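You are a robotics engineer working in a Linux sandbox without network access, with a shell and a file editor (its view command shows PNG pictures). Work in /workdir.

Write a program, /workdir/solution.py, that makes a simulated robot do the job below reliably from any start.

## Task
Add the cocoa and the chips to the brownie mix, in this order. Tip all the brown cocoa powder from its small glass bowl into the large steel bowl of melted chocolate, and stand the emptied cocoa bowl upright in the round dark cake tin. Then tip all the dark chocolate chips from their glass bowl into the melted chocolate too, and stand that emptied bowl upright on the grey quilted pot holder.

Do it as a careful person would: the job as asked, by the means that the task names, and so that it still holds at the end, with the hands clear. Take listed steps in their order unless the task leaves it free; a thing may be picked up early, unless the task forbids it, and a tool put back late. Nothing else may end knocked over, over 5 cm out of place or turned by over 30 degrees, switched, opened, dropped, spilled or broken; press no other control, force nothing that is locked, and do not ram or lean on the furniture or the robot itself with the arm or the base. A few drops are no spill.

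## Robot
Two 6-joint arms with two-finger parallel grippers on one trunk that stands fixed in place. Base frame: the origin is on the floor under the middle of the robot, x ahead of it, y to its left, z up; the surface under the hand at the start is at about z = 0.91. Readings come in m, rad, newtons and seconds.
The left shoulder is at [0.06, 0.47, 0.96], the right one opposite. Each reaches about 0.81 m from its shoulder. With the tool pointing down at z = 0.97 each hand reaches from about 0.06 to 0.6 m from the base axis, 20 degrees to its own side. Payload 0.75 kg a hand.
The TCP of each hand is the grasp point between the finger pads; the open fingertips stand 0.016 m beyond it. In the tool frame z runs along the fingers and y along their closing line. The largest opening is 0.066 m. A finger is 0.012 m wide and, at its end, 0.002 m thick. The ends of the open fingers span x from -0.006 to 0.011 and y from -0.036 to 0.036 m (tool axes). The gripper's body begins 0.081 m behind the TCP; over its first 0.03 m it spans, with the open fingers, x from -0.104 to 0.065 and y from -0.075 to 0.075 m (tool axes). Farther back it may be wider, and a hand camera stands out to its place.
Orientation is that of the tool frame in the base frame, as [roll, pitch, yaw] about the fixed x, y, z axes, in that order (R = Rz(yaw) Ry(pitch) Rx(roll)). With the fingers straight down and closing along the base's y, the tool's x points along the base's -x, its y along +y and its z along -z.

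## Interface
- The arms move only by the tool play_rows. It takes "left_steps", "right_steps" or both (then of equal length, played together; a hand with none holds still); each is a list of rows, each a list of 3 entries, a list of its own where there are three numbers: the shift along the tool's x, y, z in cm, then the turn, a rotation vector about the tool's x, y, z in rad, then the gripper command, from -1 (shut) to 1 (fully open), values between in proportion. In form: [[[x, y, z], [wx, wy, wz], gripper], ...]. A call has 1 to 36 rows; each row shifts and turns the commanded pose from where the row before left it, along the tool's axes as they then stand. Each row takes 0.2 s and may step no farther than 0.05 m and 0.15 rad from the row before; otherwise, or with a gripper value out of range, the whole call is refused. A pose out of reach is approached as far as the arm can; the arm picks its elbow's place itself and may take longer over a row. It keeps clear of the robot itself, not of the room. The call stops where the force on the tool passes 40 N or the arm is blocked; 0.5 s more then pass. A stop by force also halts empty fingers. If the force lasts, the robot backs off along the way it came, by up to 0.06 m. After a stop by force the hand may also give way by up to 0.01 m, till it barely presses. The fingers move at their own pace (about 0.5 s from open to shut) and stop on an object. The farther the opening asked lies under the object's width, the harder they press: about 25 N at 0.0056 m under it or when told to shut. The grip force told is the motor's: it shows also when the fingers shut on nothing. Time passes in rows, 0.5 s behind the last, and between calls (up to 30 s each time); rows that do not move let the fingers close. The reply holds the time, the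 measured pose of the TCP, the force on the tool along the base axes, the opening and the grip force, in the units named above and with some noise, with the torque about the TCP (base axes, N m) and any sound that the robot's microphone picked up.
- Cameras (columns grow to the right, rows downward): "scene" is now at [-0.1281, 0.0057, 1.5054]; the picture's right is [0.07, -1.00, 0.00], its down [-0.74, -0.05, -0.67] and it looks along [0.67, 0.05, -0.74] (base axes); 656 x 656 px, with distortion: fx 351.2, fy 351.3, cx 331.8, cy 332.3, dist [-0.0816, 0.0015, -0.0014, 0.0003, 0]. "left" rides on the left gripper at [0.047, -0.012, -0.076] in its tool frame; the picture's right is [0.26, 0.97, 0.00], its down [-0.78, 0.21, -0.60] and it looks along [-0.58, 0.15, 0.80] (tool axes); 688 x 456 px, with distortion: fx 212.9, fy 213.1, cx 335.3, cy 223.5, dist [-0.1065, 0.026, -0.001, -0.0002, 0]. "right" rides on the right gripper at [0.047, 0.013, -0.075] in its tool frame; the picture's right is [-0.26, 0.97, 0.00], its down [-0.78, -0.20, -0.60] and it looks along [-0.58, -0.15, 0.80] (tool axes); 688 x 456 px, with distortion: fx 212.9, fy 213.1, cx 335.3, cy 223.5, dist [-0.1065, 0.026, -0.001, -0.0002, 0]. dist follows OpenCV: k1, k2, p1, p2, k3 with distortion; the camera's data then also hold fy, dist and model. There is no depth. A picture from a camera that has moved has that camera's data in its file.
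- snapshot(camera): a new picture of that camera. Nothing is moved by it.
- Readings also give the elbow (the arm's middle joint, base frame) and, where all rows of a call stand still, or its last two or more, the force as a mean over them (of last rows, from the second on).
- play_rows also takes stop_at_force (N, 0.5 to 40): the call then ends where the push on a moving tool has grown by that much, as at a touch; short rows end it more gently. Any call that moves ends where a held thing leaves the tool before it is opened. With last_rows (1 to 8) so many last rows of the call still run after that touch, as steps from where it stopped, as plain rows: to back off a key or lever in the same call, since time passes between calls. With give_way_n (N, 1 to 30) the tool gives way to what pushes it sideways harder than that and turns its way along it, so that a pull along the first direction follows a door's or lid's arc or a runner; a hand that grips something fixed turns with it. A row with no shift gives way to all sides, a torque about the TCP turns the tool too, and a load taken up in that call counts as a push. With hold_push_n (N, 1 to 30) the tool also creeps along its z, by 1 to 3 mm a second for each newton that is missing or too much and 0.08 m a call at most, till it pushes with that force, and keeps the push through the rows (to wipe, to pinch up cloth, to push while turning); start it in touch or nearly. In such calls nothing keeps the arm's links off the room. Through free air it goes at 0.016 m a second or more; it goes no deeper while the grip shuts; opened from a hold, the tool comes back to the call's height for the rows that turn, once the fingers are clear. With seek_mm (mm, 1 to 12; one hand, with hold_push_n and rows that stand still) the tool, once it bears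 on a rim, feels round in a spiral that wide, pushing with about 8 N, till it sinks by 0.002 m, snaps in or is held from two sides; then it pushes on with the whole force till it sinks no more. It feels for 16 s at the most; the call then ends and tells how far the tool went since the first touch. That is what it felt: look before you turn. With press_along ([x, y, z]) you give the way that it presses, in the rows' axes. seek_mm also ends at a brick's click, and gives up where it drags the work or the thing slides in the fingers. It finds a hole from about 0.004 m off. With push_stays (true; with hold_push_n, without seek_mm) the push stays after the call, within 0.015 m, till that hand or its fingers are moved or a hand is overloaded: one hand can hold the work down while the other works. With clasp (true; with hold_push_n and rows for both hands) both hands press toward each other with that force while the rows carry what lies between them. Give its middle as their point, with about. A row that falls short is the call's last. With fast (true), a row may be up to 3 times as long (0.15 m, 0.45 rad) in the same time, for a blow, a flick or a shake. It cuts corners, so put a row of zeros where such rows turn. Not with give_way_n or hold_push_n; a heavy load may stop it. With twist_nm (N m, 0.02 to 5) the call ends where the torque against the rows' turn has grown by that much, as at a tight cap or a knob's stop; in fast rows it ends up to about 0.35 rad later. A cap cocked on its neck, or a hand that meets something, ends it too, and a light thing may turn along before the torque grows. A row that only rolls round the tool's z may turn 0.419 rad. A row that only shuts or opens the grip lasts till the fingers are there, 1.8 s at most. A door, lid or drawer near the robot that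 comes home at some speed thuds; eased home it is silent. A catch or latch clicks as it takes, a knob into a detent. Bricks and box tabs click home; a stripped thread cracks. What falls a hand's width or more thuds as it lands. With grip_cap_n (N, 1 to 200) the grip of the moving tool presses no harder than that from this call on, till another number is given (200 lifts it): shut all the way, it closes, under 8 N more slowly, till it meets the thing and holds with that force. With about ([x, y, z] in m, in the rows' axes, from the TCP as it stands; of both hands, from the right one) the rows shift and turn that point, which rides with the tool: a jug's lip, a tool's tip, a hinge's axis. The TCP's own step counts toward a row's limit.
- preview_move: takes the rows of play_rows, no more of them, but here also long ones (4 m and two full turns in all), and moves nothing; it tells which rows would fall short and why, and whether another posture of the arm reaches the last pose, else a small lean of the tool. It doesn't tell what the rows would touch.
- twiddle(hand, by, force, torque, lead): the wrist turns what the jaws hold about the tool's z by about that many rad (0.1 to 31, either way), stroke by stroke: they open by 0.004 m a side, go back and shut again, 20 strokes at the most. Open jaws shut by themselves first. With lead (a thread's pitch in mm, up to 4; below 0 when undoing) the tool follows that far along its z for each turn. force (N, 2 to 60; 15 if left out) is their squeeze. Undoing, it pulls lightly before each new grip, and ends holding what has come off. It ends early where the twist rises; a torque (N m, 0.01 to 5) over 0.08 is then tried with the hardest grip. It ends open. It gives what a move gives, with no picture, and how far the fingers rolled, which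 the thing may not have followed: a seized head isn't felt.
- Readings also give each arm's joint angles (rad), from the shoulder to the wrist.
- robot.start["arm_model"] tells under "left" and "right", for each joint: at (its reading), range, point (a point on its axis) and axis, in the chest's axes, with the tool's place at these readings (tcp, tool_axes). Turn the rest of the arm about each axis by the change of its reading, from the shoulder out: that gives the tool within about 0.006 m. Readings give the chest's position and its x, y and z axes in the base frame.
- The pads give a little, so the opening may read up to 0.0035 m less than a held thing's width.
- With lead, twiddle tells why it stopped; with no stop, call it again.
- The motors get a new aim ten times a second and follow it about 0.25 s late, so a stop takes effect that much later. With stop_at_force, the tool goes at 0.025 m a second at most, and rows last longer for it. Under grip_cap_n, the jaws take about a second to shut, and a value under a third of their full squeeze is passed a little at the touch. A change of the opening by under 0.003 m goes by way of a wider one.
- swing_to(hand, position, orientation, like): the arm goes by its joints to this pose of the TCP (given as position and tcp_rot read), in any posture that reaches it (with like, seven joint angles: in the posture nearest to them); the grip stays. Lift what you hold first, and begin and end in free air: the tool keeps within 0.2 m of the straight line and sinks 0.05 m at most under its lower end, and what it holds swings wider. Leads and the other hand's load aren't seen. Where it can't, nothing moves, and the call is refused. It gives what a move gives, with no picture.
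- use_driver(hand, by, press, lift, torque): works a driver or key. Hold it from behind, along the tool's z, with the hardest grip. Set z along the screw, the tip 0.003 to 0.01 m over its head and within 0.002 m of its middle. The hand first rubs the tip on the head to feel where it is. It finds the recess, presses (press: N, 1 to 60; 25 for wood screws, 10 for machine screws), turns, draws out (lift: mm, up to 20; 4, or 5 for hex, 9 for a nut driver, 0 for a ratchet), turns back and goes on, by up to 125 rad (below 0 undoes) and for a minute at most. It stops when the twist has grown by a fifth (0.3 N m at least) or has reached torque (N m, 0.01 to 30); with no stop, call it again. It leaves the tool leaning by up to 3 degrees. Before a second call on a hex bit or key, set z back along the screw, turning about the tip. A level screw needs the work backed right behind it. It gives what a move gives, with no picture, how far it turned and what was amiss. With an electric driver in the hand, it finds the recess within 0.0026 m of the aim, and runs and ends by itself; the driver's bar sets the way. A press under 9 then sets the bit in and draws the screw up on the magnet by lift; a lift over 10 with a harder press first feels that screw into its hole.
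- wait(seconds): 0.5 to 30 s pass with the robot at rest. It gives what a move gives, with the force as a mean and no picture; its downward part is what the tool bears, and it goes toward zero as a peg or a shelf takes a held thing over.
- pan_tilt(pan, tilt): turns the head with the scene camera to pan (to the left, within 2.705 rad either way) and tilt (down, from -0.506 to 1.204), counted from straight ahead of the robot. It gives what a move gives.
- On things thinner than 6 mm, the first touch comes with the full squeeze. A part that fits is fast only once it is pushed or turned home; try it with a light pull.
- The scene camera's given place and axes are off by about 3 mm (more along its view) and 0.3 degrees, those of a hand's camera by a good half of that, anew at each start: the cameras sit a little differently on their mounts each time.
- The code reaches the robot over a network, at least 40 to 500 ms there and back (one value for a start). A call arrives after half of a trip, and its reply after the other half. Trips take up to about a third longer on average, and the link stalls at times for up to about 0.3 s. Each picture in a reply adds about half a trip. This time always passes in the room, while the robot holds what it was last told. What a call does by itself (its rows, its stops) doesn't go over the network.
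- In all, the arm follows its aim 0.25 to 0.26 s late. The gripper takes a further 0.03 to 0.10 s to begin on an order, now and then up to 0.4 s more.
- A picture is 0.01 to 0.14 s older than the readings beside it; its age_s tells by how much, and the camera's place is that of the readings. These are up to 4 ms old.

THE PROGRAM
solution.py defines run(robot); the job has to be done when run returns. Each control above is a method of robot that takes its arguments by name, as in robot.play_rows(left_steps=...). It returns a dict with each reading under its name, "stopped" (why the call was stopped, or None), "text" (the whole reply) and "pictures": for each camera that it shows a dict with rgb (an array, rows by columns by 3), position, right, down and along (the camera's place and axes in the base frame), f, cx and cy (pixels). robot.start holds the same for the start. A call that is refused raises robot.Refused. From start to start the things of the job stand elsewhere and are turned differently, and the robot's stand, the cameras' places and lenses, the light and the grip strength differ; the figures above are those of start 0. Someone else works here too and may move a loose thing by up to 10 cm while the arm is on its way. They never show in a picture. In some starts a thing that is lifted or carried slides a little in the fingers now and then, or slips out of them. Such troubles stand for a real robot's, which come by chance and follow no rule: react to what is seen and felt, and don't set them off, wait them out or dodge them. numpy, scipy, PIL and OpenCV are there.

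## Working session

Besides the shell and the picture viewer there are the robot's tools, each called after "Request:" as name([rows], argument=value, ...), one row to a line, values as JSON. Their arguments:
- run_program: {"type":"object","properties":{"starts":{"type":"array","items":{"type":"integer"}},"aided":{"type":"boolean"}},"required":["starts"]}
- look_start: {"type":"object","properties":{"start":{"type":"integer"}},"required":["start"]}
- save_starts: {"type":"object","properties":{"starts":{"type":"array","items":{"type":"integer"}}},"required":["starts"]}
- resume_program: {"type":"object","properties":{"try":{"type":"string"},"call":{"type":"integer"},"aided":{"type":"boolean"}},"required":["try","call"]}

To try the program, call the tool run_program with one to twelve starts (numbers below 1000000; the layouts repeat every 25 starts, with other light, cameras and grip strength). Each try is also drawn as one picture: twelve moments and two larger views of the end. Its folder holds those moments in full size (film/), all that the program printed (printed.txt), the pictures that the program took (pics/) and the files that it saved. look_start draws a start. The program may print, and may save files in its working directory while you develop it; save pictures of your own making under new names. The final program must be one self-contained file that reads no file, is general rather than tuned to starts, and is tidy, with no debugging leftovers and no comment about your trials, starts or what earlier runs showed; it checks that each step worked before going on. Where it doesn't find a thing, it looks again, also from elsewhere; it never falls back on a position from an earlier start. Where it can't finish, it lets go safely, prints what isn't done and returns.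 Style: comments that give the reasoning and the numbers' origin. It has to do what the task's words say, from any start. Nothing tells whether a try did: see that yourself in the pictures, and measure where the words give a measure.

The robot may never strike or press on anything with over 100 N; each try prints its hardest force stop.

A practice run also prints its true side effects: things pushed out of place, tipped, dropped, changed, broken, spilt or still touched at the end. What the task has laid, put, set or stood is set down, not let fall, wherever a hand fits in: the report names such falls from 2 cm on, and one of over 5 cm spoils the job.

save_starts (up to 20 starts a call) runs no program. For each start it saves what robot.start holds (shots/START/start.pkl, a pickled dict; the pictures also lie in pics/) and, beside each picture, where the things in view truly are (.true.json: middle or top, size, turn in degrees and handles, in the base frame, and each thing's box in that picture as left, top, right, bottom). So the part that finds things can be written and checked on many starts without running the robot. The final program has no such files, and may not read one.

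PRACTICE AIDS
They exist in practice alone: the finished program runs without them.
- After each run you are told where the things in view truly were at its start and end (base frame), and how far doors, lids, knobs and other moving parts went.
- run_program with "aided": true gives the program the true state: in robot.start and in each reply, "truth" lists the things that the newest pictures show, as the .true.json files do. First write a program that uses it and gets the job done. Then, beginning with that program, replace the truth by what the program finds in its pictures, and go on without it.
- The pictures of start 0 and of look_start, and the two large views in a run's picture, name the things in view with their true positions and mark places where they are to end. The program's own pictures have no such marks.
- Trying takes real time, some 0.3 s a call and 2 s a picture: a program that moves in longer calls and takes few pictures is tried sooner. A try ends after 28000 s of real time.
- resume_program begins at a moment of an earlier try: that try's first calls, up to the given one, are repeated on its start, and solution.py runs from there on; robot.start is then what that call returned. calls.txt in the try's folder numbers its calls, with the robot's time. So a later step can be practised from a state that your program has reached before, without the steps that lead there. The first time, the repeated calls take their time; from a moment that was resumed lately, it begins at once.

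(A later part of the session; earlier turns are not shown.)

```bash
cd /workdir; python3 -c "
import json,pickle
for i in range(20):
    t=json.load(open(f'shots/{i}/pics/000_scene.true.json'))
    s=pickle.load(open(f'shots/{i}/start.pkl','rb'))
    print(i, s['pictures']['scene']['position'], s.get('head pan, tilt'), s['left_position'], s['right_position'], s['chest position'])
    items = t if isinstance(t,list) else t.get('things',t)
    for o in items: print('   ',o)
"
```

```text
0 [-0.1281  0.0057  1.5054] [0.072, 0.831] [0.3005, 0.4701, 1.1577] [0.3005, -0.4696, 1.1583] [0.0001, 0.0, 0.96]
    {'name': 'small glass bowl of cocoa', 'centre': [0.376, -0.215, 0.938], 'size': [0.112, 0.112, 0.056], 'yaw': 133.0, 'tilt': 0, 'foot_top_z': [0.91, 0.966], 'box': [428, 317, 482, 365]}
    {'name': 'large steel mixing bowl', 'centre': [0.49, 0.05, 0.963], 'size': [0.301, 0.301, 0.106], 'yaw': -90.0, 'tilt': 0, 'foot_top_z': [0.91, 1.016], 'box': [265, 241, 401, 334]}
    {'name': 'cake tin', 'top': [0.58, -0.21, 0.914], 'size': [0.146, 0.146], 'yaw': -90.0}
    {'name': 'glass bowl of chocolate chips', 'centre': [0.355, 0.309, 0.943], 'size': [0.139, 0.139, 0.066], 'yaw': -163.0, 'tilt': 0, 'foot_top_z': [0.91, 0.976], 'box': [173, 305, 240, 362]}
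    {'name': 'pot holder', 'centre': [0.624, 0.312, 0.916], 'size': [0.182, 0.201, 0.012], 'yaw': 85.0, 'tilt': 0, 'foot_top_z': [0.91, 0.922], 'box': [202, 248, 281, 296]}
    {'name': 'cake tin', 'centre': [0.58, -0.21, 0.947], 'size': [0.21, 0.207, 0.075], 'yaw': -90.0, 'tilt': 0, 'foot_top_z': [0.91, 0.985], 'box': [398, 245, 485, 319]}
    {'name': 'top right bench unit drawer', 'centre': [0.517, -0.565, 0.779], 'handles': [[0.272, -0.565, 0.797]], 'moves': 'slides', 'axis': [-1.0, 0.0, 0.0], 'now': 0.0, 'shut_open': [0.0, 0.475], 'box': [454, 393, 700, 437]}
1 [-0.1247  0.0021  1.5108] [0.024, 0.764] [0.3001, 0.4699, 1.1582] [0.3007, -0.47, 1.1583] [-0.0002, -0.0001, 0.96]
    {'name': 'small glass bowl of cocoa', 'centre': [0.404, -0.306, 0.938], 'size': [0.112, 0.112, 0.056], 'yaw': -159.0, 'tilt': 0, 'foot_top_z': [0.91, 0.966], 'box': [463, 328, 520, 377]}
    {'name': 'large steel mixing bowl', 'centre': [0.54, 0.0, 0.963], 'size': [0.301, 0.301, 0.106], 'yaw': -90.0, 'tilt': 0, 'foot_top_z': [0.91, 1.016], 'box': [271, 248, 411, 342]}
    {'name': 'cake tin', 'top': [0.63, -0.26, 0.914], 'size': [0.146, 0.146], 'yaw': -90.0}
    {'name': 'glass bowl of chocolate chips', 'centre': [0.416, 0.304, 0.943], 'size': [0.139, 0.139, 0.066], 'yaw': 54.0, 'tilt': 0, 'foot_top_z': [0.91, 0.976], 'box': [156, 312, 225, 370]}
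    {'name': 'pot holder', 'centre': [0.63, 0.27, 0.916], 'size': [0.182, 0.201, 0.012], 'yaw': -90.0, 'tilt': 0, 'foot_top_z': [0.91, 0.922], 'box': [188, 269, 273, 321]}
    {'name': 'cake tin', 'centre': [0.63, -0.26, 0.947], 'size': [0.21, 0.207, 0.075], 'yaw': -90.0, 'tilt': 0, 'foot_top_z': [0.91, 0.985], 'box': [405, 250, 494, 323]}
2 [-0.1238 -0.0035  1.5128] [-0.042, 0.74] [0.3002, 0.4699, 1.1578] [0.3005, -0.4695, 1.1579] [0.0, -0.0, 0.9598]
    {'name': 'small glass bowl of cocoa', 'centre': [0.309, -0.288, 0.938], 'size': [0.112, 0.112, 0.056], 'yaw': 11.0, 'tilt': 0, 'foot_top_z': [0.91, 0.966], 'box': [444, 369, 506, 424]}
    {'name': 'large steel mixing bowl', 'centre': [0.44, -0.05, 0.963], 'size': [0.301, 0.301, 0.106], 'yaw': -90.0, 'tilt': 0, 'foot_top_z': [0.91, 1.016], 'box': [269, 286, 421, 394]}
    {'name': 'cake tin', 'top': [0.53, -0.31, 0.914], 'size': [0.146, 0.146], 'yaw': -90.0}
    {'name': 'glass bowl of chocolate chips', 'centre': [0.316, 0.214, 0.943], 'size': [0.139, 0.139, 0.066], 'yaw': 35.0, 'tilt': 0, 'foot_top_z': [0.91, 0.976], 'box': [163, 365, 242, 434]}
    {'name': 'pot holder', 'centre': [0.537, 0.218, 0.916], 'size': [0.182, 0.201, 0.012], 'yaw': -85.0, 'tilt': 0, 'foot_top_z': [0.91, 0.922], 'box': [180, 308, 268, 371]}
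    {'name': 'cake tin', 'centre': [0.53, -0.31, 0.947], 'size': [0.21, 0.207, 0.075], 'yaw': -90.0, 'tilt': 0, 'foot_top_z': [0.91, 0.985], 'box': [410, 283, 503, 364]}
    {'name': 'kitchen scale tare button', 'centre': [0.544, 0.695, 0.929], 'handles': [[0.544, 0.695, 0.931]], 'moves': 'slides', 'axis': [0.0, 0.0, -1.0], 'now': -0.0, 'shut_open': [0.0, 0.002]}
    {'name': 'large glass bowl of sugar', 'centre': [0.655, 0.47, 0.963], 'size': [0.255, 0.255, 0.106], 'yaw': -90.0, 'tilt': 0, 'foot_top_z': [0.91, 1.016], 'box': [70, 247, 179, 326]}
    {'name': 'top left bench unit drawer', 'centre': [0.467, 0.565, 0.779], 'handles': [[0.222, 0.565, 0.797]], 'moves': 'slides', 'axis': [-1.0, 0.0, 0.0], 'now': 0.0, 'shut_open': [0.0, 0.475], 'box': [-31, 454, 202, 499]}
3 [-1.3170e-01  1.3000e-03  1.4998e+00] [0.017, 0.904] [0.3005, 0.4701, 1.1577] [0.3005, -0.47, 1.1582] [0.0, -0.0001, 0.96]
    {'name': 'small glass bowl of cocoa', 'centre': [0.279, -0.292, 0.938], 'size': [0.112, 0.112, 0.056], 'yaw': -16.0, 'tilt': 0, 'foot_top_z': [0.91, 0.966], 'box': [460, 315, 522, 369]}
    {'name': 'large steel mixing bowl', 'centre': [0.44, 0.0, 0.963], 'size': [0.301, 0.301, 0.106], 'yaw': -90.0, 'tilt': 0, 'foot_top_z': [0.91, 1.016], 'box': [261, 215, 411, 321]}
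    {'name': 'cake tin', 'top': [0.53, -0.26, 0.914], 'size': [0.146, 0.146], 'yaw': -90.0}
    {'name': 'glass bowl of chocolate chips', 'centre': [0.308, 0.292, 0.943], 'size': [0.139, 0.139, 0.066], 'yaw': -165.0, 'tilt': 0, 'foot_top_z': [0.91, 0.976], 'box': [144, 291, 218, 356]}
    {'name': 'pot holder', 'centre': [0.53, 0.27, 0.916], 'size': [0.182, 0.201, 0.012], 'yaw': -90.0, 'tilt': 0, 'foot_top_z': [0.91, 0.922], 'box': [175, 236, 264, 296]}
    {'name': 'cake tin', 'centre': [0.53, -0.26, 0.947], 'size': [0.21, 0.207, 0.075], 'yaw': -90.0, 'tilt': 0, 'foot_top_z': [0.91, 0.985], 'box': [404, 215, 499, 298]}
    {'name': 'large glass bowl of sugar', 'centre': [0.655, 0.52, 0.963], 'size': [0.255, 0.255, 0.106], 'yaw': -90.0, 'tilt': 0, 'foot_top_z': [0.91, 1.016], 'box': [73, 172, 180, 252]}
    {'name': 'kitchen scale tare button', 'centre': [0.544, 0.745, 0.929], 'handles': [[0.544, 0.745, 0.931]], 'moves': 'slides', 'axis': [0.0, 0.0, -1.0], 'now': -0.0, 'shut_open': [0.0, 0.002], 'box': [38, 253, 46, 259]}
    {'name': 'top right bench unit drawer', 'centre': [0.467, -0.615, 0.779], 'handles': [[0.222, -0.615, 0.797]], 'moves': 'slides', 'axis': [-1.0, 0.0, 0.0], 'now': 0.0, 'shut_open': [0.0, 0.475], 'box': [468, 380, 708, 412]}
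    {'name': 'top left bench unit drawer', 'centre': [0.467, 0.615, 0.779], 'handles': [[0.222, 0.615, 0.797]], 'moves': 'slides', 'axis': [-1.0, 0.0, 0.0], 'now': 0.0, 'shut_open': [0.0, 0.475], 'box': [-44, 372, 201, 403]}
4 [-0.1325 -0.0053  1.499 ] [-0.072, 0.915] [0.3004, 0.4698, 1.1581] [0.3003, -0.4694, 1.1584] [0.0001, -0.0, 0.96]
    {'name': 'small glass bowl of cocoa', 'centre': [0.303, -0.294, 0.938], 'size': [0.112, 0.112, 0.056], 'yaw': -86.0, 'tilt': 0, 'foot_top_z': [0.91, 0.966], 'box': [441, 287, 502, 340]}
    {'name': 'large steel mixing bowl', 'centre': [0.44, -0.05, 0.963], 'size': [0.301, 0.301, 0.106], 'yaw': -90.0, 'tilt': 0, 'foot_top_z': [0.91, 1.016], 'box': [258, 201, 414, 312]}
    {'name': 'cake tin', 'top': [0.561, -0.324, 0.914], 'size': [0.146, 0.146], 'yaw': -1.0}
    {'name': 'glass bowl of chocolate chips', 'centre': [0.328, 0.205, 0.943], 'size': [0.139, 0.139, 0.066], 'yaw': -177.0, 'tilt': 0, 'foot_top_z': [0.91, 0.976], 'box': [163, 282, 239, 349]}
    {'name': 'pot holder', 'centre': [0.53, 0.22, 0.916], 'size': [0.182, 0.201, 0.012], 'yaw': -90.0, 'tilt': 0, 'foot_top_z': [0.91, 0.922], 'box': [166, 231, 257, 296]}
    {'name': 'cake tin', 'centre': [0.561, -0.324, 0.947], 'size': [0.21, 0.207, 0.075], 'yaw': -1.0, 'tilt': 0, 'foot_top_z': [0.91, 0.985], 'box': [405, 189, 501, 271]}
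    {'name': 'kitchen scale tare button', 'centre': [0.544, 0.695, 0.929], 'handles': [[0.544, 0.695, 0.931]], 'moves': 'slides', 'axis': [0.0, 0.0, -1.0], 'now': -0.0, 'shut_open': [0.0, 0.002], 'box': [13, 263, 21, 268]}
    {'name': 'large glass bowl of sugar', 'centre': [0.655, 0.47, 0.963], 'size': [0.255, 0.255, 0.106], 'yaw': -90.0, 'tilt': 0, 'foot_top_z': [0.91, 1.016], 'box': [48, 168, 162, 255]}
    {'name': 'top left bench unit drawer', 'centre': [0.467, 0.565, 0.779], 'handles': [[0.222, 0.565, 0.797]], 'moves': 'slides', 'axis': [-1.0, 0.0, 0.0], 'now': 0.0, 'shut_open': [0.0, 0.475], 'box': [-38, 382, 202, 425]}
5 [-0.1228 -0.0034  1.5147] [-0.04, 0.717] [0.3003, 0.4696, 1.1582] [0.3005, -0.4698, 1.158] [-0.0001, 0.0001, 0.96]
    {'name': 'small glass bowl of cocoa', 'centre': [0.381, -0.325, 0.938], 'size': [0.112, 0.112, 0.056], 'yaw': 176.0, 'tilt': 0, 'foot_top_z': [0.91, 0.966], 'box': [457, 348, 516, 399]}
    {'name': 'large steel mixing bowl', 'centre': [0.49, -0.05, 0.963], 'size': [0.301, 0.301, 0.106], 'yaw': -90.0, 'tilt': 0, 'foot_top_z': [0.91, 1.016], 'box': [271, 278, 418, 380]}
    {'name': 'cake tin', 'top': [0.58, -0.31, 0.914], 'size': [0.146, 0.146], 'yaw': -90.0}
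    {'name': 'glass bowl of chocolate chips', 'centre': [0.361, 0.256, 0.943], 'size': [0.139, 0.139, 0.066], 'yaw': 7.0, 'tilt': 0, 'foot_top_z': [0.91, 0.976], 'box': [146, 355, 222, 420]}
    {'name': 'pot holder', 'centre': [0.58, 0.22, 0.916], 'size': [0.182, 0.201, 0.012], 'yaw': -90.0, 'tilt': 0, 'foot_top_z': [0.91, 0.922], 'box': [181, 303, 269, 361]}
    {'name': 'cake tin', 'centre': [0.58, -0.31, 0.947], 'size': [0.21, 0.207, 0.075], 'yaw': -90.0, 'tilt': 0, 'foot_top_z': [0.91, 0.985], 'box': [408, 275, 500, 353]}
    {'name': 'kitchen scale tare button', 'centre': [0.594, 0.695, 0.929], 'handles': [[0.594, 0.695, 0.931]], 'moves': 'slides', 'axis': [0.0, 0.0, -1.0], 'now': -0.0, 'shut_open': [0.0, 0.002], 'box': [36, 323, 45, 329]}
    {'name': 'top left bench unit drawer', 'centre': [0.517, 0.565, 0.779], 'handles': [[0.272, 0.565, 0.797]], 'moves': 'slides', 'axis': [-1.0, 0.0, 0.0], 'now': 0.0, 'shut_open': [0.0, 0.475], 'box': [-33, 440, 205, 483]}
6 [-0.1229 -0.0116  1.5161] [-0.136, 0.702] [0.3004, 0.4695, 1.1578] [0.3004, -0.4703, 1.1586] [0.0001, 0.0, 0.96]
    {'name': 'small glass bowl of cocoa', 'centre': [0.324, -0.355, 0.938], 'size': [0.112, 0.112, 0.056], 'yaw': 160.0, 'tilt': 0, 'foot_top_z': [0.91, 0.966], 'box': [448, 365, 508, 419]}
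    {'name': 'large steel mixing bowl', 'centre': [0.44, -0.1, 0.963], 'size': [0.301, 0.301, 0.106], 'yaw': -90.0, 'tilt': 0, 'foot_top_z': [0.91, 1.016], 'box': [261, 296, 415, 405]}
    {'name': 'cake tin', 'top': [0.53, -0.36, 0.914], 'size': [0.146, 0.146], 'yaw': -90.0}
    {'name': 'glass bowl of chocolate chips', 'centre': [0.326, 0.174, 0.943], 'size': [0.139, 0.139, 0.066], 'yaw': 5.0, 'tilt': 0, 'foot_top_z': [0.91, 0.976], 'box': [152, 382, 233, 453]}
    {'name': 'pot holder', 'centre': [0.53, 0.17, 0.916], 'size': [0.182, 0.201, 0.012], 'yaw': -90.0, 'tilt': 0, 'foot_top_z': [0.91, 0.922], 'box': [164, 327, 256, 393]}
    {'name': 'cake tin', 'centre': [0.53, -0.36, 0.947], 'size': [0.21, 0.207, 0.075], 'yaw': -90.0, 'tilt': 0, 'foot_top_z': [0.91, 0.985], 'box': [399, 287, 492, 367]}
    {'name': 'kitchen scale tare button', 'centre': [0.544, 0.645, 0.929], 'handles': [[0.544, 0.645, 0.931]], 'moves': 'slides', 'axis': [0.0, 0.0, -1.0], 'now': -0.0, 'shut_open': [0.0, 0.002], 'box': [2, 361, 10, 368]}
    {'name': 'large glass bowl of sugar', 'centre': [0.655, 0.42, 0.963], 'size': [0.255, 0.255, 0.106], 'yaw': -90.0, 'tilt': 0, 'foot_top_z': [0.91, 1.016], 'box': [45, 268, 160, 352]}
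    {'name': 'top left bench unit drawer', 'centre': [0.467, 0.515, 0.779], 'handles': [[0.222, 0.515, 0.797]], 'moves': 'slides', 'axis': [-1.0, 0.0, 0.0], 'now': 0.0, 'shut_open': [0.0, 0.475], 'box': [-30, 479, 199, 548]}
7 [-0.1176  0.0112  1.5302] [0.124, 0.539] [0.3003, 0.4702, 1.1583] [0.3001, -0.4699, 1.1581] [-0.0, 0.0002, 0.96]
    {'name': 'small glass bowl of cocoa', 'centre': [0.431, -0.266, 0.938], 'size': [0.112, 0.112, 0.056], 'yaw': -23.0, 'tilt': 0, 'foot_top_z': [0.91, 0.966], 'box': [464, 418, 520, 468]}
    {'name': 'large steel mixing bowl', 'centre': [0.54, 0.0, 0.963], 'size': [0.301, 0.301, 0.106], 'yaw': -90.0, 'tilt': 0, 'foot_top_z': [0.91, 1.016], 'box': [306, 344, 436, 434]}
    {'name': 'cake tin', 'top': [0.63, -0.26, 0.914], 'size': [0.146, 0.146], 'yaw': -90.0}
    {'name': 'glass bowl of chocolate chips', 'centre': [0.397, 0.331, 0.943], 'size': [0.139, 0.139, 0.066], 'yaw': -71.0, 'tilt': 0, 'foot_top_z': [0.91, 0.976], 'box': [183, 397, 248, 454]}
    {'name': 'pot holder', 'centre': [0.66, 0.266, 0.916], 'size': [0.182, 0.201, 0.012], 'yaw': 85.0, 'tilt': 0, 'foot_top_z': [0.91, 0.922], 'box': [238, 349, 316, 395]}
8 [-0.12   -0.0016  1.5209] [-0.019, 0.644] [0.3003, 0.4702, 1.1578] [0.3003, -0.4699, 1.1582] [0.0, -0.0001, 0.96]
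    {'name': 'small glass bowl of cocoa', 'centre': [0.368, -0.327, 0.938], 'size': [0.112, 0.112, 0.056], 'yaw': -93.0, 'tilt': 0, 'foot_top_z': [0.91, 0.966], 'box': [455, 384, 511, 433]}
    {'name': 'large steel mixing bowl', 'centre': [0.49, -0.05, 0.963], 'size': [0.301, 0.301, 0.106], 'yaw': -90.0, 'tilt': 0, 'foot_top_z': [0.91, 1.016], 'box': [279, 312, 417, 408]}
    {'name': 'cake tin', 'top': [0.606, -0.32, 0.914], 'size': [0.146, 0.146], 'yaw': 180.0}
    {'name': 'glass bowl of chocolate chips', 'centre': [0.342, 0.25, 0.943], 'size': [0.139, 0.139, 0.066], 'yaw': 109.0, 'tilt': 0, 'foot_top_z': [0.91, 0.976], 'box': [163, 388, 236, 452]}
    {'name': 'pot holder', 'centre': [0.58, 0.22, 0.916], 'size': [0.182, 0.201, 0.012], 'yaw': -90.0, 'tilt': 0, 'foot_top_z': [0.91, 0.922], 'box': [196, 333, 279, 388]}
    {'name': 'cake tin', 'centre': [0.606, -0.32, 0.947], 'size': [0.21, 0.207, 0.075], 'yaw': 180.0, 'tilt': 0, 'foot_top_z': [0.91, 0.985], 'box': [408, 306, 491, 376]}
    {'name': 'top left bench unit drawer', 'centre': [0.517, 0.565, 0.779], 'handles': [[0.272, 0.565, 0.797]], 'moves': 'slides', 'axis': [-1.0, 0.0, 0.0], 'now': 0.0, 'shut_open': [0.0, 0.475], 'box': [-33, 457, 215, 501]}
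9 [-0.1257 -0.0043  1.5093] [-0.052, 0.782] [0.3005, 0.4698, 1.1583] [0.3005, -0.4698, 1.1585] [-0.0, -0.0, 0.9598]
    {'name': 'small glass bowl of cocoa', 'centre': [0.375, -0.318, 0.938], 'size': [0.112, 0.112, 0.056], 'yaw': 20.0, 'tilt': 0, 'foot_top_z': [0.91, 0.966], 'box': [439, 322, 493, 368]}
    {'name': 'large steel mixing bowl', 'centre': [0.49, -0.05, 0.963], 'size': [0.301, 0.301, 0.106], 'yaw': -90.0, 'tilt': 0, 'foot_top_z': [0.91, 1.016], 'box': [268, 254, 406, 350]}
    {'name': 'cake tin', 'top': [0.58, -0.31, 0.914], 'size': [0.146, 0.146], 'yaw': -90.0}
    {'name': 'glass bowl of chocolate chips', 'centre': [0.361, 0.262, 0.943], 'size': [0.139, 0.139, 0.066], 'yaw': 6.0, 'tilt': 0, 'foot_top_z': [0.91, 0.976], 'box': [151, 328, 221, 388]}
    {'name': 'pot holder', 'centre': [0.58, 0.22, 0.916], 'size': [0.182, 0.201, 0.012], 'yaw': -90.0, 'tilt': 0, 'foot_top_z': [0.91, 0.922], 'box': [185, 278, 267, 333]}
    {'name': 'cake tin', 'centre': [0.58, -0.31, 0.947], 'size': [0.21, 0.207, 0.075], 'yaw': -90.0, 'tilt': 0, 'foot_top_z': [0.91, 0.985], 'box': [397, 251, 483, 324]}
    {'name': 'kitchen scale tare button', 'centre': [0.594, 0.695, 0.929], 'handles': [[0.594, 0.695, 0.931]], 'moves': 'slides', 'axis': [0.0, 0.0, -1.0], 'now': -0.0, 'shut_open': [0.0, 0.002], 'box': [49, 300, 56, 305]}
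    {'name': 'top left bench unit drawer', 'centre': [0.517, 0.565, 0.779], 'handles': [[0.272, 0.565, 0.797]], 'moves': 'slides', 'axis': [-1.0, 0.0, 0.0], 'now': 0.0, 'shut_open': [0.0, 0.475], 'box': [-39, 406, 210, 448]}
< truncated 45 characters >05, 0.892] [0.3005, 0.4697, 1.1585] [0.3006, -0.4695, 1.1578] [-0.0, -0.0001, 0.96]
    {'name': 'small glass bowl of cocoa', 'centre': [0.293, -0.249, 0.938], 'size': [0.112, 0.112, 0.056], 'yaw': -150.0, 'tilt': 0, 'foot_top_z': [0.91, 0.966], 'box': [434, 313, 494, 366]}
    {'name': 'large steel mixing bowl', 'centre': [0.44, 0.0, 0.963], 'size': [0.301, 0.301, 0.106], 'yaw': -90.0, 'tilt': 0, 'foot_top_z': [0.91, 1.016], 'box': [257, 221, 407, 326]}
    {'name': 'cake tin', 'top': [0.53, -0.26, 0.914], 'size': [0.146, 0.146], 'yaw': -90.0}
    {'name': 'glass bowl of chocolate chips', 'centre': [0.303, 0.26, 0.943], 'size': [0.139, 0.139, 0.066], 'yaw': -28.0, 'tilt': 0, 'foot_top_z': [0.91, 0.976], 'box': [157, 301, 232, 366]}
    {'name': 'pot holder', 'centre': [0.53, 0.27, 0.916], 'size': [0.182, 0.201, 0.012], 'yaw': -90.0, 'tilt': 0, 'foot_top_z': [0.91, 0.922], 'box': [173, 244, 261, 303]}
    {'name': 'cake tin', 'centre': [0.53, -0.26, 0.947], 'size': [0.21, 0.207, 0.075], 'yaw': -90.0, 'tilt': 0, 'foot_top_z': [0.91, 0.985], 'box': [401, 220, 495, 302]}
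    {'name': 'large glass bowl of sugar', 'centre': [0.655, 0.52, 0.963], 'size': [0.255, 0.255, 0.106], 'yaw': -90.0, 'tilt': 0, 'foot_top_z': [0.91, 1.016], 'box': [68, 181, 176, 261]}
    {'name': 'kitchen scale tare button', 'centre': [0.544, 0.745, 0.929], 'handles': [[0.544, 0.745, 0.931]], 'moves': 'slides', 'axis': [0.0, 0.0, -1.0], 'now': -0.0, 'shut_open': [0.0, 0.002], 'box': [34, 263, 42, 269]}
    {'name': 'top left bench unit drawer', 'centre': [0.467, 0.615, 0.779], 'handles': [[0.222, 0.615, 0.797]], 'moves': 'slides', 'axis': [-1.0, 0.0, 0.0], 'now': 0.0, 'shut_open': [0.0, 0.475], 'box': [-38, 384, 198, 414]}
    {'name': 'top right bench unit drawer', 'centre': [0.467, -0.615, 0.779], 'handles': [[0.222, -0.615, 0.797]], 'moves': 'slides', 'axis': [-1.0, 0.0, 0.0], 'now': 0.0, 'shut_open': [0.0, 0.475], 'box': [466, 383, 703, 413]}
11 [-0.1315 -0.0072  1.5004] [-0.096, 0.895] [0.3005, 0.4698, 1.1584] [0.3005, -0.47, 1.1581] [-0.0001, -0.0001, 0.96]
    {'name': 'small glass bowl of cocoa', 'centre': [0.355, -0.358, 0.938], 'size': [0.112, 0.112, 0.056], 'yaw': -104.0, 'tilt': 0, 'foot_top_z': [0.91, 0.966], 'box': [445, 281, 497, 327]}
    {'name': 'large steel mixing bowl', 'centre': [0.49, -0.05, 0.963], 'size': [0.301, 0.301, 0.106], 'yaw': -90.0, 'tilt': 0, 'foot_top_z': [0.91, 1.016], 'box': [256, 213, 393, 306]}
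    {'name': 'cake tin', 'top': [0.58, -0.31, 0.914], 'size': [0.146, 0.146], 'yaw': -90.0}
    {'name': 'glass bowl of chocolate chips', 'centre': [0.366, 0.276, 0.943], 'size': [0.139, 0.139, 0.066], 'yaw': -8.0, 'tilt': 0, 'foot_top_z': [0.91, 0.976], 'box': [140, 290, 208, 348]}
    {'name': 'pot holder', 'centre': [0.58, 0.22, 0.916], 'size': [0.182, 0.201, 0.012], 'yaw': -90.0, 'tilt': 0, 'foot_top_z': [0.91, 0.922], 'box': [177, 240, 257, 296]}
    {'name': 'cake tin', 'centre': [0.58, -0.31, 0.947], 'size': [0.21, 0.207, 0.075], 'yaw': -90.0, 'tilt': 0, 'foot_top_z': [0.91, 0.985], 'box': [382, 208, 467, 280]}
    {'name': 'kitchen scale tare button', 'centre': [0.594, 0.695, 0.929], 'handles': [[0.594, 0.695, 0.931]], 'moves': 'slides', 'axis': [0.0, 0.0, -1.0], 'now': -0.0, 'shut_open': [0.0, 0.002]}
    {'name': 'top left bench unit drawer', 'centre': [0.517, 0.565, 0.779], 'handles': [[0.272, 0.565, 0.797]], 'moves': 'slides', 'axis': [-1.0, 0.0, 0.0], 'now': 0.0, 'shut_open': [0.0, 0.475], 'box': [-34, 369, 209, 416]}
12 [-0.1219 -0.0022  1.5165] [-0.026, 0.695] [0.3007, 0.4703, 1.158] [0.3003, -0.4701, 1.1583] [0.0, 0.0002, 0.96]
    {'name': 'small glass bowl of cocoa', 'centre': [0.337, -0.32, 0.938], 'size': [0.112, 0.112, 0.056], 'yaw': -117.0, 'tilt': 0, 'foot_top_z': [0.91, 0.966], 'box': [465, 375, 527, 431]}
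    {'name': 'large steel mixing bowl', 'centre': [0.49, -0.05, 0.963], 'size': [0.301, 0.301, 0.106], 'yaw': -90.0, 'tilt': 0, 'foot_top_z': [0.91, 1.016], 'box': [274, 288, 423, 391]}
    {'name': 'cake tin', 'top': [0.567, -0.32, 0.914], 'size': [0.146, 0.146], 'yaw': 2.0}
    {'name': 'glass bowl of chocolate chips', 'centre': [0.392, 0.289, 0.943], 'size': [0.139, 0.139, 0.066], 'yaw': -177.0, 'tilt': 0, 'foot_top_z': [0.91, 0.976], 'box': [137, 353, 212, 416]}
    {'name': 'pot holder', 'centre': [0.58, 0.22, 0.916], 'size': [0.182, 0.201, 0.012], 'yaw': -90.0, 'tilt': 0, 'foot_top_z': [0.91, 0.922], 'box': [186, 312, 274, 370]}
    {'name': 'cake tin', 'centre': [0.567, -0.32, 0.947], 'size': [0.21, 0.207, 0.075], 'yaw': 2.0, 'tilt': 0, 'foot_top_z': [0.91, 0.985], 'box': [418, 289, 511, 368]}
    {'name': 'kitchen scale tare button', 'centre': [0.594, 0.695, 0.929], 'handles': [[0.594, 0.695, 0.931]], 'moves': 'slides', 'axis': [0.0, 0.0, -1.0], 'now': -0.0, 'shut_open': [0.0, 0.002], 'box': [41, 329, 49, 335]}
    {'name': 'top left bench unit drawer', 'centre': [0.517, 0.565, 0.779], 'handles': [[0.272, 0.565, 0.797]], 'moves': 'slides', 'axis': [-1.0, 0.0, 0.0], 'now': 0.0, 'shut_open': [0.0, 0.475], 'box': [-30, 448, 205, 489]}
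13 [-0.1201  0.0041  1.5208] [0.047, 0.646] [0.3005, 0.47, 1.1578] [0.3003, -0.4705, 1.1583] [-0.0, -0.0002, 0.9601]
    {'name': 'small glass bowl of cocoa', 'centre': [0.35, -0.278, 0.938], 'size': [0.112, 0.112, 0.056], 'yaw': 51.0, 'tilt': 0, 'foot_top_z': [0.91, 0.966], 'box': [461, 399, 521, 453]}
    {'name': 'large steel mixing bowl', 'centre': [0.49, 0.0, 0.963], 'size': [0.301, 0.301, 0.106], 'yaw': -90.0, 'tilt': 0, 'foot_top_z': [0.91, 1.016], 'box': [277, 311, 419, 411]}
    {'name': 'cake tin', 'top': [0.58, -0.26, 0.914], 'size': [0.146, 0.146], 'yaw': -90.0}
    {'name': 'glass bowl of chocolate chips', 'centre': [0.357, 0.301, 0.943], 'size': [0.139, 0.139, 0.066], 'yaw': -48.0, 'tilt': 0, 'foot_top_z': [0.91, 0.976], 'box': [157, 378, 230, 441]}
    {'name': 'pot holder', 'centre': [0.58, 0.27, 0.916], 'size': [0.182, 0.201, 0.012], 'yaw': -90.0, 'tilt': 0, 'foot_top_z': [0.91, 0.922], 'box': [194, 329, 281, 385]}
    {'name': 'cake tin', 'centre': [0.58, -0.26, 0.947], 'size': [0.21, 0.207, 0.075], 'yaw': -90.0, 'tilt': 0, 'foot_top_z': [0.91, 0.985], 'box': [413, 314, 504, 392]}
14 [-0.1208 -0.0028  1.5192] [-0.033, 0.665] [0.3004, 0.4698, 1.1578] [0.3004, -0.4702, 1.1586] [0.0001, -0.0, 0.9599]
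    {'name': 'small glass bowl of cocoa', 'centre': [0.343, -0.319, 0.938], 'size': [0.112, 0.112, 0.056], 'yaw': 3.0, 'tilt': 0, 'foot_top_z': [0.91, 0.966], 'box': [457, 384, 517, 436]}
    {'name': 'large steel mixing bowl', 'centre': [0.49, -0.05, 0.963], 'size': [0.301, 0.301, 0.106], 'yaw': -90.0, 'tilt': 0, 'foot_top_z': [0.91, 1.016], 'box': [274, 302, 416, 402]}
    {'name': 'cake tin', 'top': [0.58, -0.31, 0.914], 'size': [0.146, 0.146], 'yaw': -90.0}
    {'name': 'glass bowl of chocolate chips', 'centre': [0.367, 0.212, 0.943], 'size': [0.139, 0.139, 0.066], 'yaw': 116.0, 'tilt': 0, 'foot_top_z': [0.91, 0.976], 'box': [176, 374, 250, 437]}
    {'name': 'pot holder', 'centre': [0.58, 0.22, 0.916], 'size': [0.182, 0.201, 0.012], 'yaw': -90.0, 'tilt': 0, 'foot_top_z': [0.91, 0.922], 'box': [187, 325, 273, 382]}
    {'name': 'cake tin', 'centre': [0.58, -0.31, 0.947], 'size': [0.21, 0.207, 0.075], 'yaw': -90.0, 'tilt': 0, 'foot_top_z': [0.91, 0.985], 'box': [406, 300, 495, 376]}
    {'name': 'kitchen scale tare button', 'centre': [0.594, 0.695, 0.929], 'handles': [[0.594, 0.695, 0.931]], 'moves': 'slides', 'axis': [0.0, 0.0, -1.0], 'now': -0.0, 'shut_open': [0.0, 0.002], 'box': [48, 343, 56, 348]}
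    {'name': 'top left bench unit drawer', 'centre': [0.517, 0.565, 0.779], 'handles': [[0.272, 0.565, 0.797]], 'moves': 'slides', 'axis': [-1.0, 0.0, 0.0], 'now': 0.0, 'shut_open': [0.0, 0.475], 'box': [-35, 456, 208, 501]}
15 [-0.131   0.0041  1.5009] [0.054, 0.888] [0.3001, 0.4698, 1.1579] [0.3002, -0.4695, 1.1583] [0.0001, -0.0, 0.9599]
    {'name': 'small glass bowl of cocoa', 'centre': [0.315, -0.292, 0.938], 'size': [0.112, 0.112, 0.056], 'yaw': 102.0, 'tilt': 0, 'foot_top_z': [0.91, 0.966], 'box': [477, 310, 541, 365]}
    {'name': 'large steel mixing bowl', 'centre': [0.44, 0.0, 0.963], 'size': [0.301, 0.301, 0.106], 'yaw': -90.0, 'tilt': 0, 'foot_top_z': [0.91, 1.016], 'box': [272, 215, 431, 326]}
    {'name': 'cake tin', 'top': [0.53, -0.26, 0.914], 'size': [0.146, 0.146], 'yaw': -90.0}
    {'name': 'glass bowl of chocolate chips', 'centre': [0.323, 0.297, 0.943], 'size': [0.139, 0.139, 0.066], 'yaw': -145.0, 'tilt': 0, 'foot_top_z': [0.91, 0.976], 'box': [151, 286, 226, 352]}
    {'name': 'pot holder', 'centre': [0.552, 0.27, 0.916], 'size': [0.182, 0.201, 0.012], 'yaw': -99.0, 'tilt': 0, 'foot_top_z': [0.91, 0.922], 'box': [183, 231, 279, 293]}
    {'name': 'cake tin', 'centre': [0.53, -0.26, 0.947], 'size': [0.21, 0.207, 0.075], 'yaw': -90.0, 'tilt': 0, 'foot_top_z': [0.91, 0.985], 'box': [423, 218, 524, 305]}
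    {'name': 'large glass bowl of sugar', 'centre': [0.655, 0.52, 0.963], 'size': [0.255, 0.255, 0.106], 'yaw': -90.0, 'tilt': 0, 'foot_top_z': [0.91, 1.016], 'box': [79, 168, 189, 250]}
    {'name': 'kitchen scale tare button', 'centre': [0.544, 0.745, 0.929], 'handles': [[0.544, 0.745, 0.931]], 'moves': 'slides', 'axis': [0.0, 0.0, -1.0], 'now': -0.0, 'shut_open': [0.0, 0.002], 'box': [42, 249, 50, 255]}
    {'name': 'top left bench unit drawer', 'centre': [0.467, 0.615, 0.779], 'handles': [[0.222, 0.615, 0.797]], 'moves': 'slides', 'axis': [-1.0, 0.0, 0.0], 'now': 0.0, 'shut_open': [0.0, 0.475], 'box': [-33, 371, 205, 407]}
    {'name': 'top right bench unit drawer', 'centre': [0.467, -0.615, 0.779], 'handles': [[0.222, -0.615, 0.797]], 'moves': 'slides', 'axis': [-1.0, 0.0, 0.0], 'now': 0.0, 'shut_open': [0.0, 0.475], 'box': [487, 394, 697, 434]}
16 [-0.1317  0.0073  1.5002] [0.096, 0.899] [0.3002, 0.4702, 1.158] [0.3003, -0.4695, 1.1585] [0.0, 0.0001, 0.9597]
    {'name': 'small glass bowl of cocoa', 'centre': [0.303, -0.241, 0.938], 'size': [0.112, 0.112, 0.056], 'yaw': -179.0, 'tilt': 0, 'foot_top_z': [0.91, 0.966], 'box': [462, 315, 527, 373]}
    {'name': 'large steel mixing bowl', 'centre': [0.44, 0.0, 0.963], 'size': [0.301, 0.301, 0.106], 'yaw': -90.0, 'tilt': 0, 'foot_top_z': [0.91, 1.016], 'box': [285, 212, 444, 324]}
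    {'name': 'cake tin', 'top': [0.53, -0.26, 0.914], 'size': [0.146, 0.146], 'yaw': -90.0}
    {'name': 'glass bowl of chocolate chips', 'centre': [0.308, 0.328, 0.943], 'size': [0.139, 0.139, 0.066], 'yaw': 165.0, 'tilt': 0, 'foot_top_z': [0.91, 0.976], 'box': [143, 284, 220, 350]}
    {'name': 'pot holder', 'centre': [0.53, 0.27, 0.916], 'size': [0.182, 0.201, 0.012], 'yaw': -90.0, 'tilt': 0, 'foot_top_z': [0.91, 0.922], 'box': [195, 230, 290, 293]}
    {'name': 'cake tin', 'centre': [0.53, -0.26, 0.947], 'size': [0.21, 0.207, 0.075], 'yaw': -90.0, 'tilt': 0, 'foot_top_z': [0.91, 0.985], 'box': [439, 218, 540, 307]}
    {'name': 'large glass bowl of sugar', 'centre': [0.655, 0.52, 0.963], 'size': [0.255, 0.255, 0.106], 'yaw': -90.0, 'tilt': 0, 'foot_top_z': [0.91, 1.016], 'box': [96, 159, 205, 241]}
    {'name': 'kitchen scale tare button', 'centre': [0.544, 0.745, 0.929], 'handles': [[0.544, 0.745, 0.931]], 'moves': 'slides', 'axis': [0.0, 0.0, -1.0], 'now': -0.0, 'shut_open': [0.0, 0.002], 'box': [58, 238, 66, 243]}
    {'name': 'top right bench unit drawer', 'centre': [0.467, -0.615, 0.779], 'handles': [[0.222, -0.615, 0.797]], 'moves': 'slides', 'axis': [-1.0, 0.0, 0.0], 'now': 0.0, 'shut_open': [0.0, 0.475], 'box': [496, 398, 700, 447]}
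    {'name': 'top left bench unit drawer', 'centre': [0.467, 0.615, 0.779], 'handles': [[0.222, 0.615, 0.797]], 'moves': 'slides', 'axis': [-1.0, 0.0, 0.0], 'now': 0.0, 'shut_open': [0.0, 0.475], 'box': [-31, 354, 214, 399]}
17 [-0.1211  0.0109  1.5201] [0.126, 0.654] [0.3002, 0.4702, 1.1587] [0.3004, -0.4695, 1.1585] [-0.0001, 0.0001, 0.96]
    {'name': 'small glass bowl of cocoa', 'centre': [0.346, -0.233, 0.938], 'size': [0.112, 0.112, 0.056], 'yaw': 3.0, 'tilt': 0, 'foot_top_z': [0.91, 0.966], 'box': [469, 405, 536, 464]}
    {'name': 'large steel mixing bowl', 'centre': [0.49, 0.0, 0.963], 'size': [0.301, 0.301, 0.106], 'yaw': -90.0, 'tilt': 0, 'foot_top_z': [0.91, 1.016], 'box': [302, 306, 453, 411]}
    {'name': 'cake tin', 'top': [0.58, -0.26, 0.914], 'size': [0.146, 0.146], 'yaw': -90.0}
    {'name': 'glass bowl of chocolate chips', 'centre': [0.358, 0.327, 0.943], 'size': [0.139, 0.139, 0.066], 'yaw': -41.0, 'tilt': 0, 'foot_top_z': [0.91, 0.976], 'box': [165, 367, 239, 430]}
    {'name': 'pot holder', 'centre': [0.58, 0.27, 0.916], 'size': [0.182, 0.201, 0.012], 'yaw': -90.0, 'tilt': 0, 'foot_top_z': [0.91, 0.922], 'box': [216, 321, 306, 378]}
    {'name': 'cake tin', 'centre': [0.58, -0.26, 0.947], 'size': [0.21, 0.207, 0.075], 'yaw': -90.0, 'tilt': 0, 'foot_top_z': [0.91, 0.985], 'box': [447, 313, 544, 396]}
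18 [-0.122   0.0034  1.5162] [0.04, 0.698] [0.3002, 0.4701, 1.1582] [0.3004, -0.4699, 1.1582] [-0.0001, -0.0002, 0.96]
    {'name': 'small glass bowl of cocoa', 'centre': [0.374, -0.333, 0.938], 'size': [0.112, 0.112, 0.056], 'yaw': -5.0, 'tilt': 0, 'foot_top_z': [0.91, 0.966], 'box': [494, 371, 557, 426]}
    {'name': 'large steel mixing bowl', 'centre': [0.508, 0.006, 0.963], 'size': [0.301, 0.301, 0.106], 'yaw': -177.0, 'tilt': 0, 'foot_top_z': [0.91, 1.016], 'box': [268, 281, 420, 386]}
    {'name': 'cake tin', 'top': [0.572, -0.275, 0.914], 'size': [0.146, 0.146], 'yaw': -1.0}
    {'name': 'glass bowl of chocolate chips', 'centre': [0.337, 0.322, 0.943], 'size': [0.139, 0.139, 0.066], 'yaw': -87.0, 'tilt': 0, 'foot_top_z': [0.91, 0.976], 'box': [126, 366, 206, 436]}
    {'name': 'pot holder', 'centre': [0.58, 0.27, 0.916], 'size': [0.182, 0.201, 0.012], 'yaw': -90.0, 'tilt': 0, 'foot_top_z': [0.91, 0.922], 'box': [180, 306, 271, 366]}
    {'name': 'cake tin', 'centre': [0.572, -0.275, 0.947], 'size': [0.21, 0.207, 0.075], 'yaw': -1.0, 'tilt': 0, 'foot_top_z': [0.91, 0.985], 'box': [422, 290, 523, 374]}
19 [-0.1285 -0.      1.5043] [0.0, 0.845] [0.3002, 0.4703, 1.1585] [0.3005, -0.4703, 1.1579] [0.0, -0.0001, 0.9601]
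    {'name': 'small glass bowl of cocoa', 'centre': [0.382, -0.295, 0.938], 'size': [0.112, 0.112, 0.056], 'yaw': 109.0, 'tilt': 0, 'foot_top_z': [0.91, 0.966], 'box': [444, 303, 498, 350]}
    {'name': 'large steel mixing bowl', 'centre': [0.54, 0.0, 0.963], 'size': [0.301, 0.301, 0.106], 'yaw': -90.0, 'tilt': 0, 'foot_top_z': [0.91, 1.016], 'box': [263, 222, 398, 313]}
    {'name': 'cake tin', 'top': [0.63, -0.26, 0.914], 'size': [0.146, 0.146], 'yaw': -90.0}
    {'name': 'glass bowl of chocolate chips', 'centre': [0.404, 0.293, 0.943], 'size': [0.139, 0.139, 0.066], 'yaw': 49.0, 'tilt': 0, 'foot_top_z': [0.91, 0.976], 'box': [159, 289, 225, 346]}
    {'name': 'pot holder', 'centre': [0.63, 0.27, 0.916], 'size': [0.182, 0.201, 0.012], 'yaw': -90.0, 'tilt': 0, 'foot_top_z': [0.91, 0.922], 'box': [185, 244, 265, 295]}
```

```bash
cd /workdir; mkdir -p dev view; python3 -c "
import pickle,cv2,numpy as np
ims=[]
for i in range(12):
    s=pickle.load(open(f'shots/{i}/start.pkl','rb'))
    ims.append(cv2.resize(s['pictures']['scene']['rgb'][60:520],None,fx=.75,fy=.75,interpolation=cv2.INTER_AREA))
m=np.vstack([np.hstack(ims[i:i+3]) for i in range(0,12,3)])
cv2.imwrite('view/m.png',m[...,::-1])
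s=pickle.load(open(f'shots/2/start.pkl','rb'))
cv2.imwrite('view/z.png',cv2.resize(s['pictures']['scene']['rgb'][250:460,130:540,::-1],None,fx=4,fy=4,interpolation=cv2.INTER_CUBIC))
"
```

```text
(no output)
```

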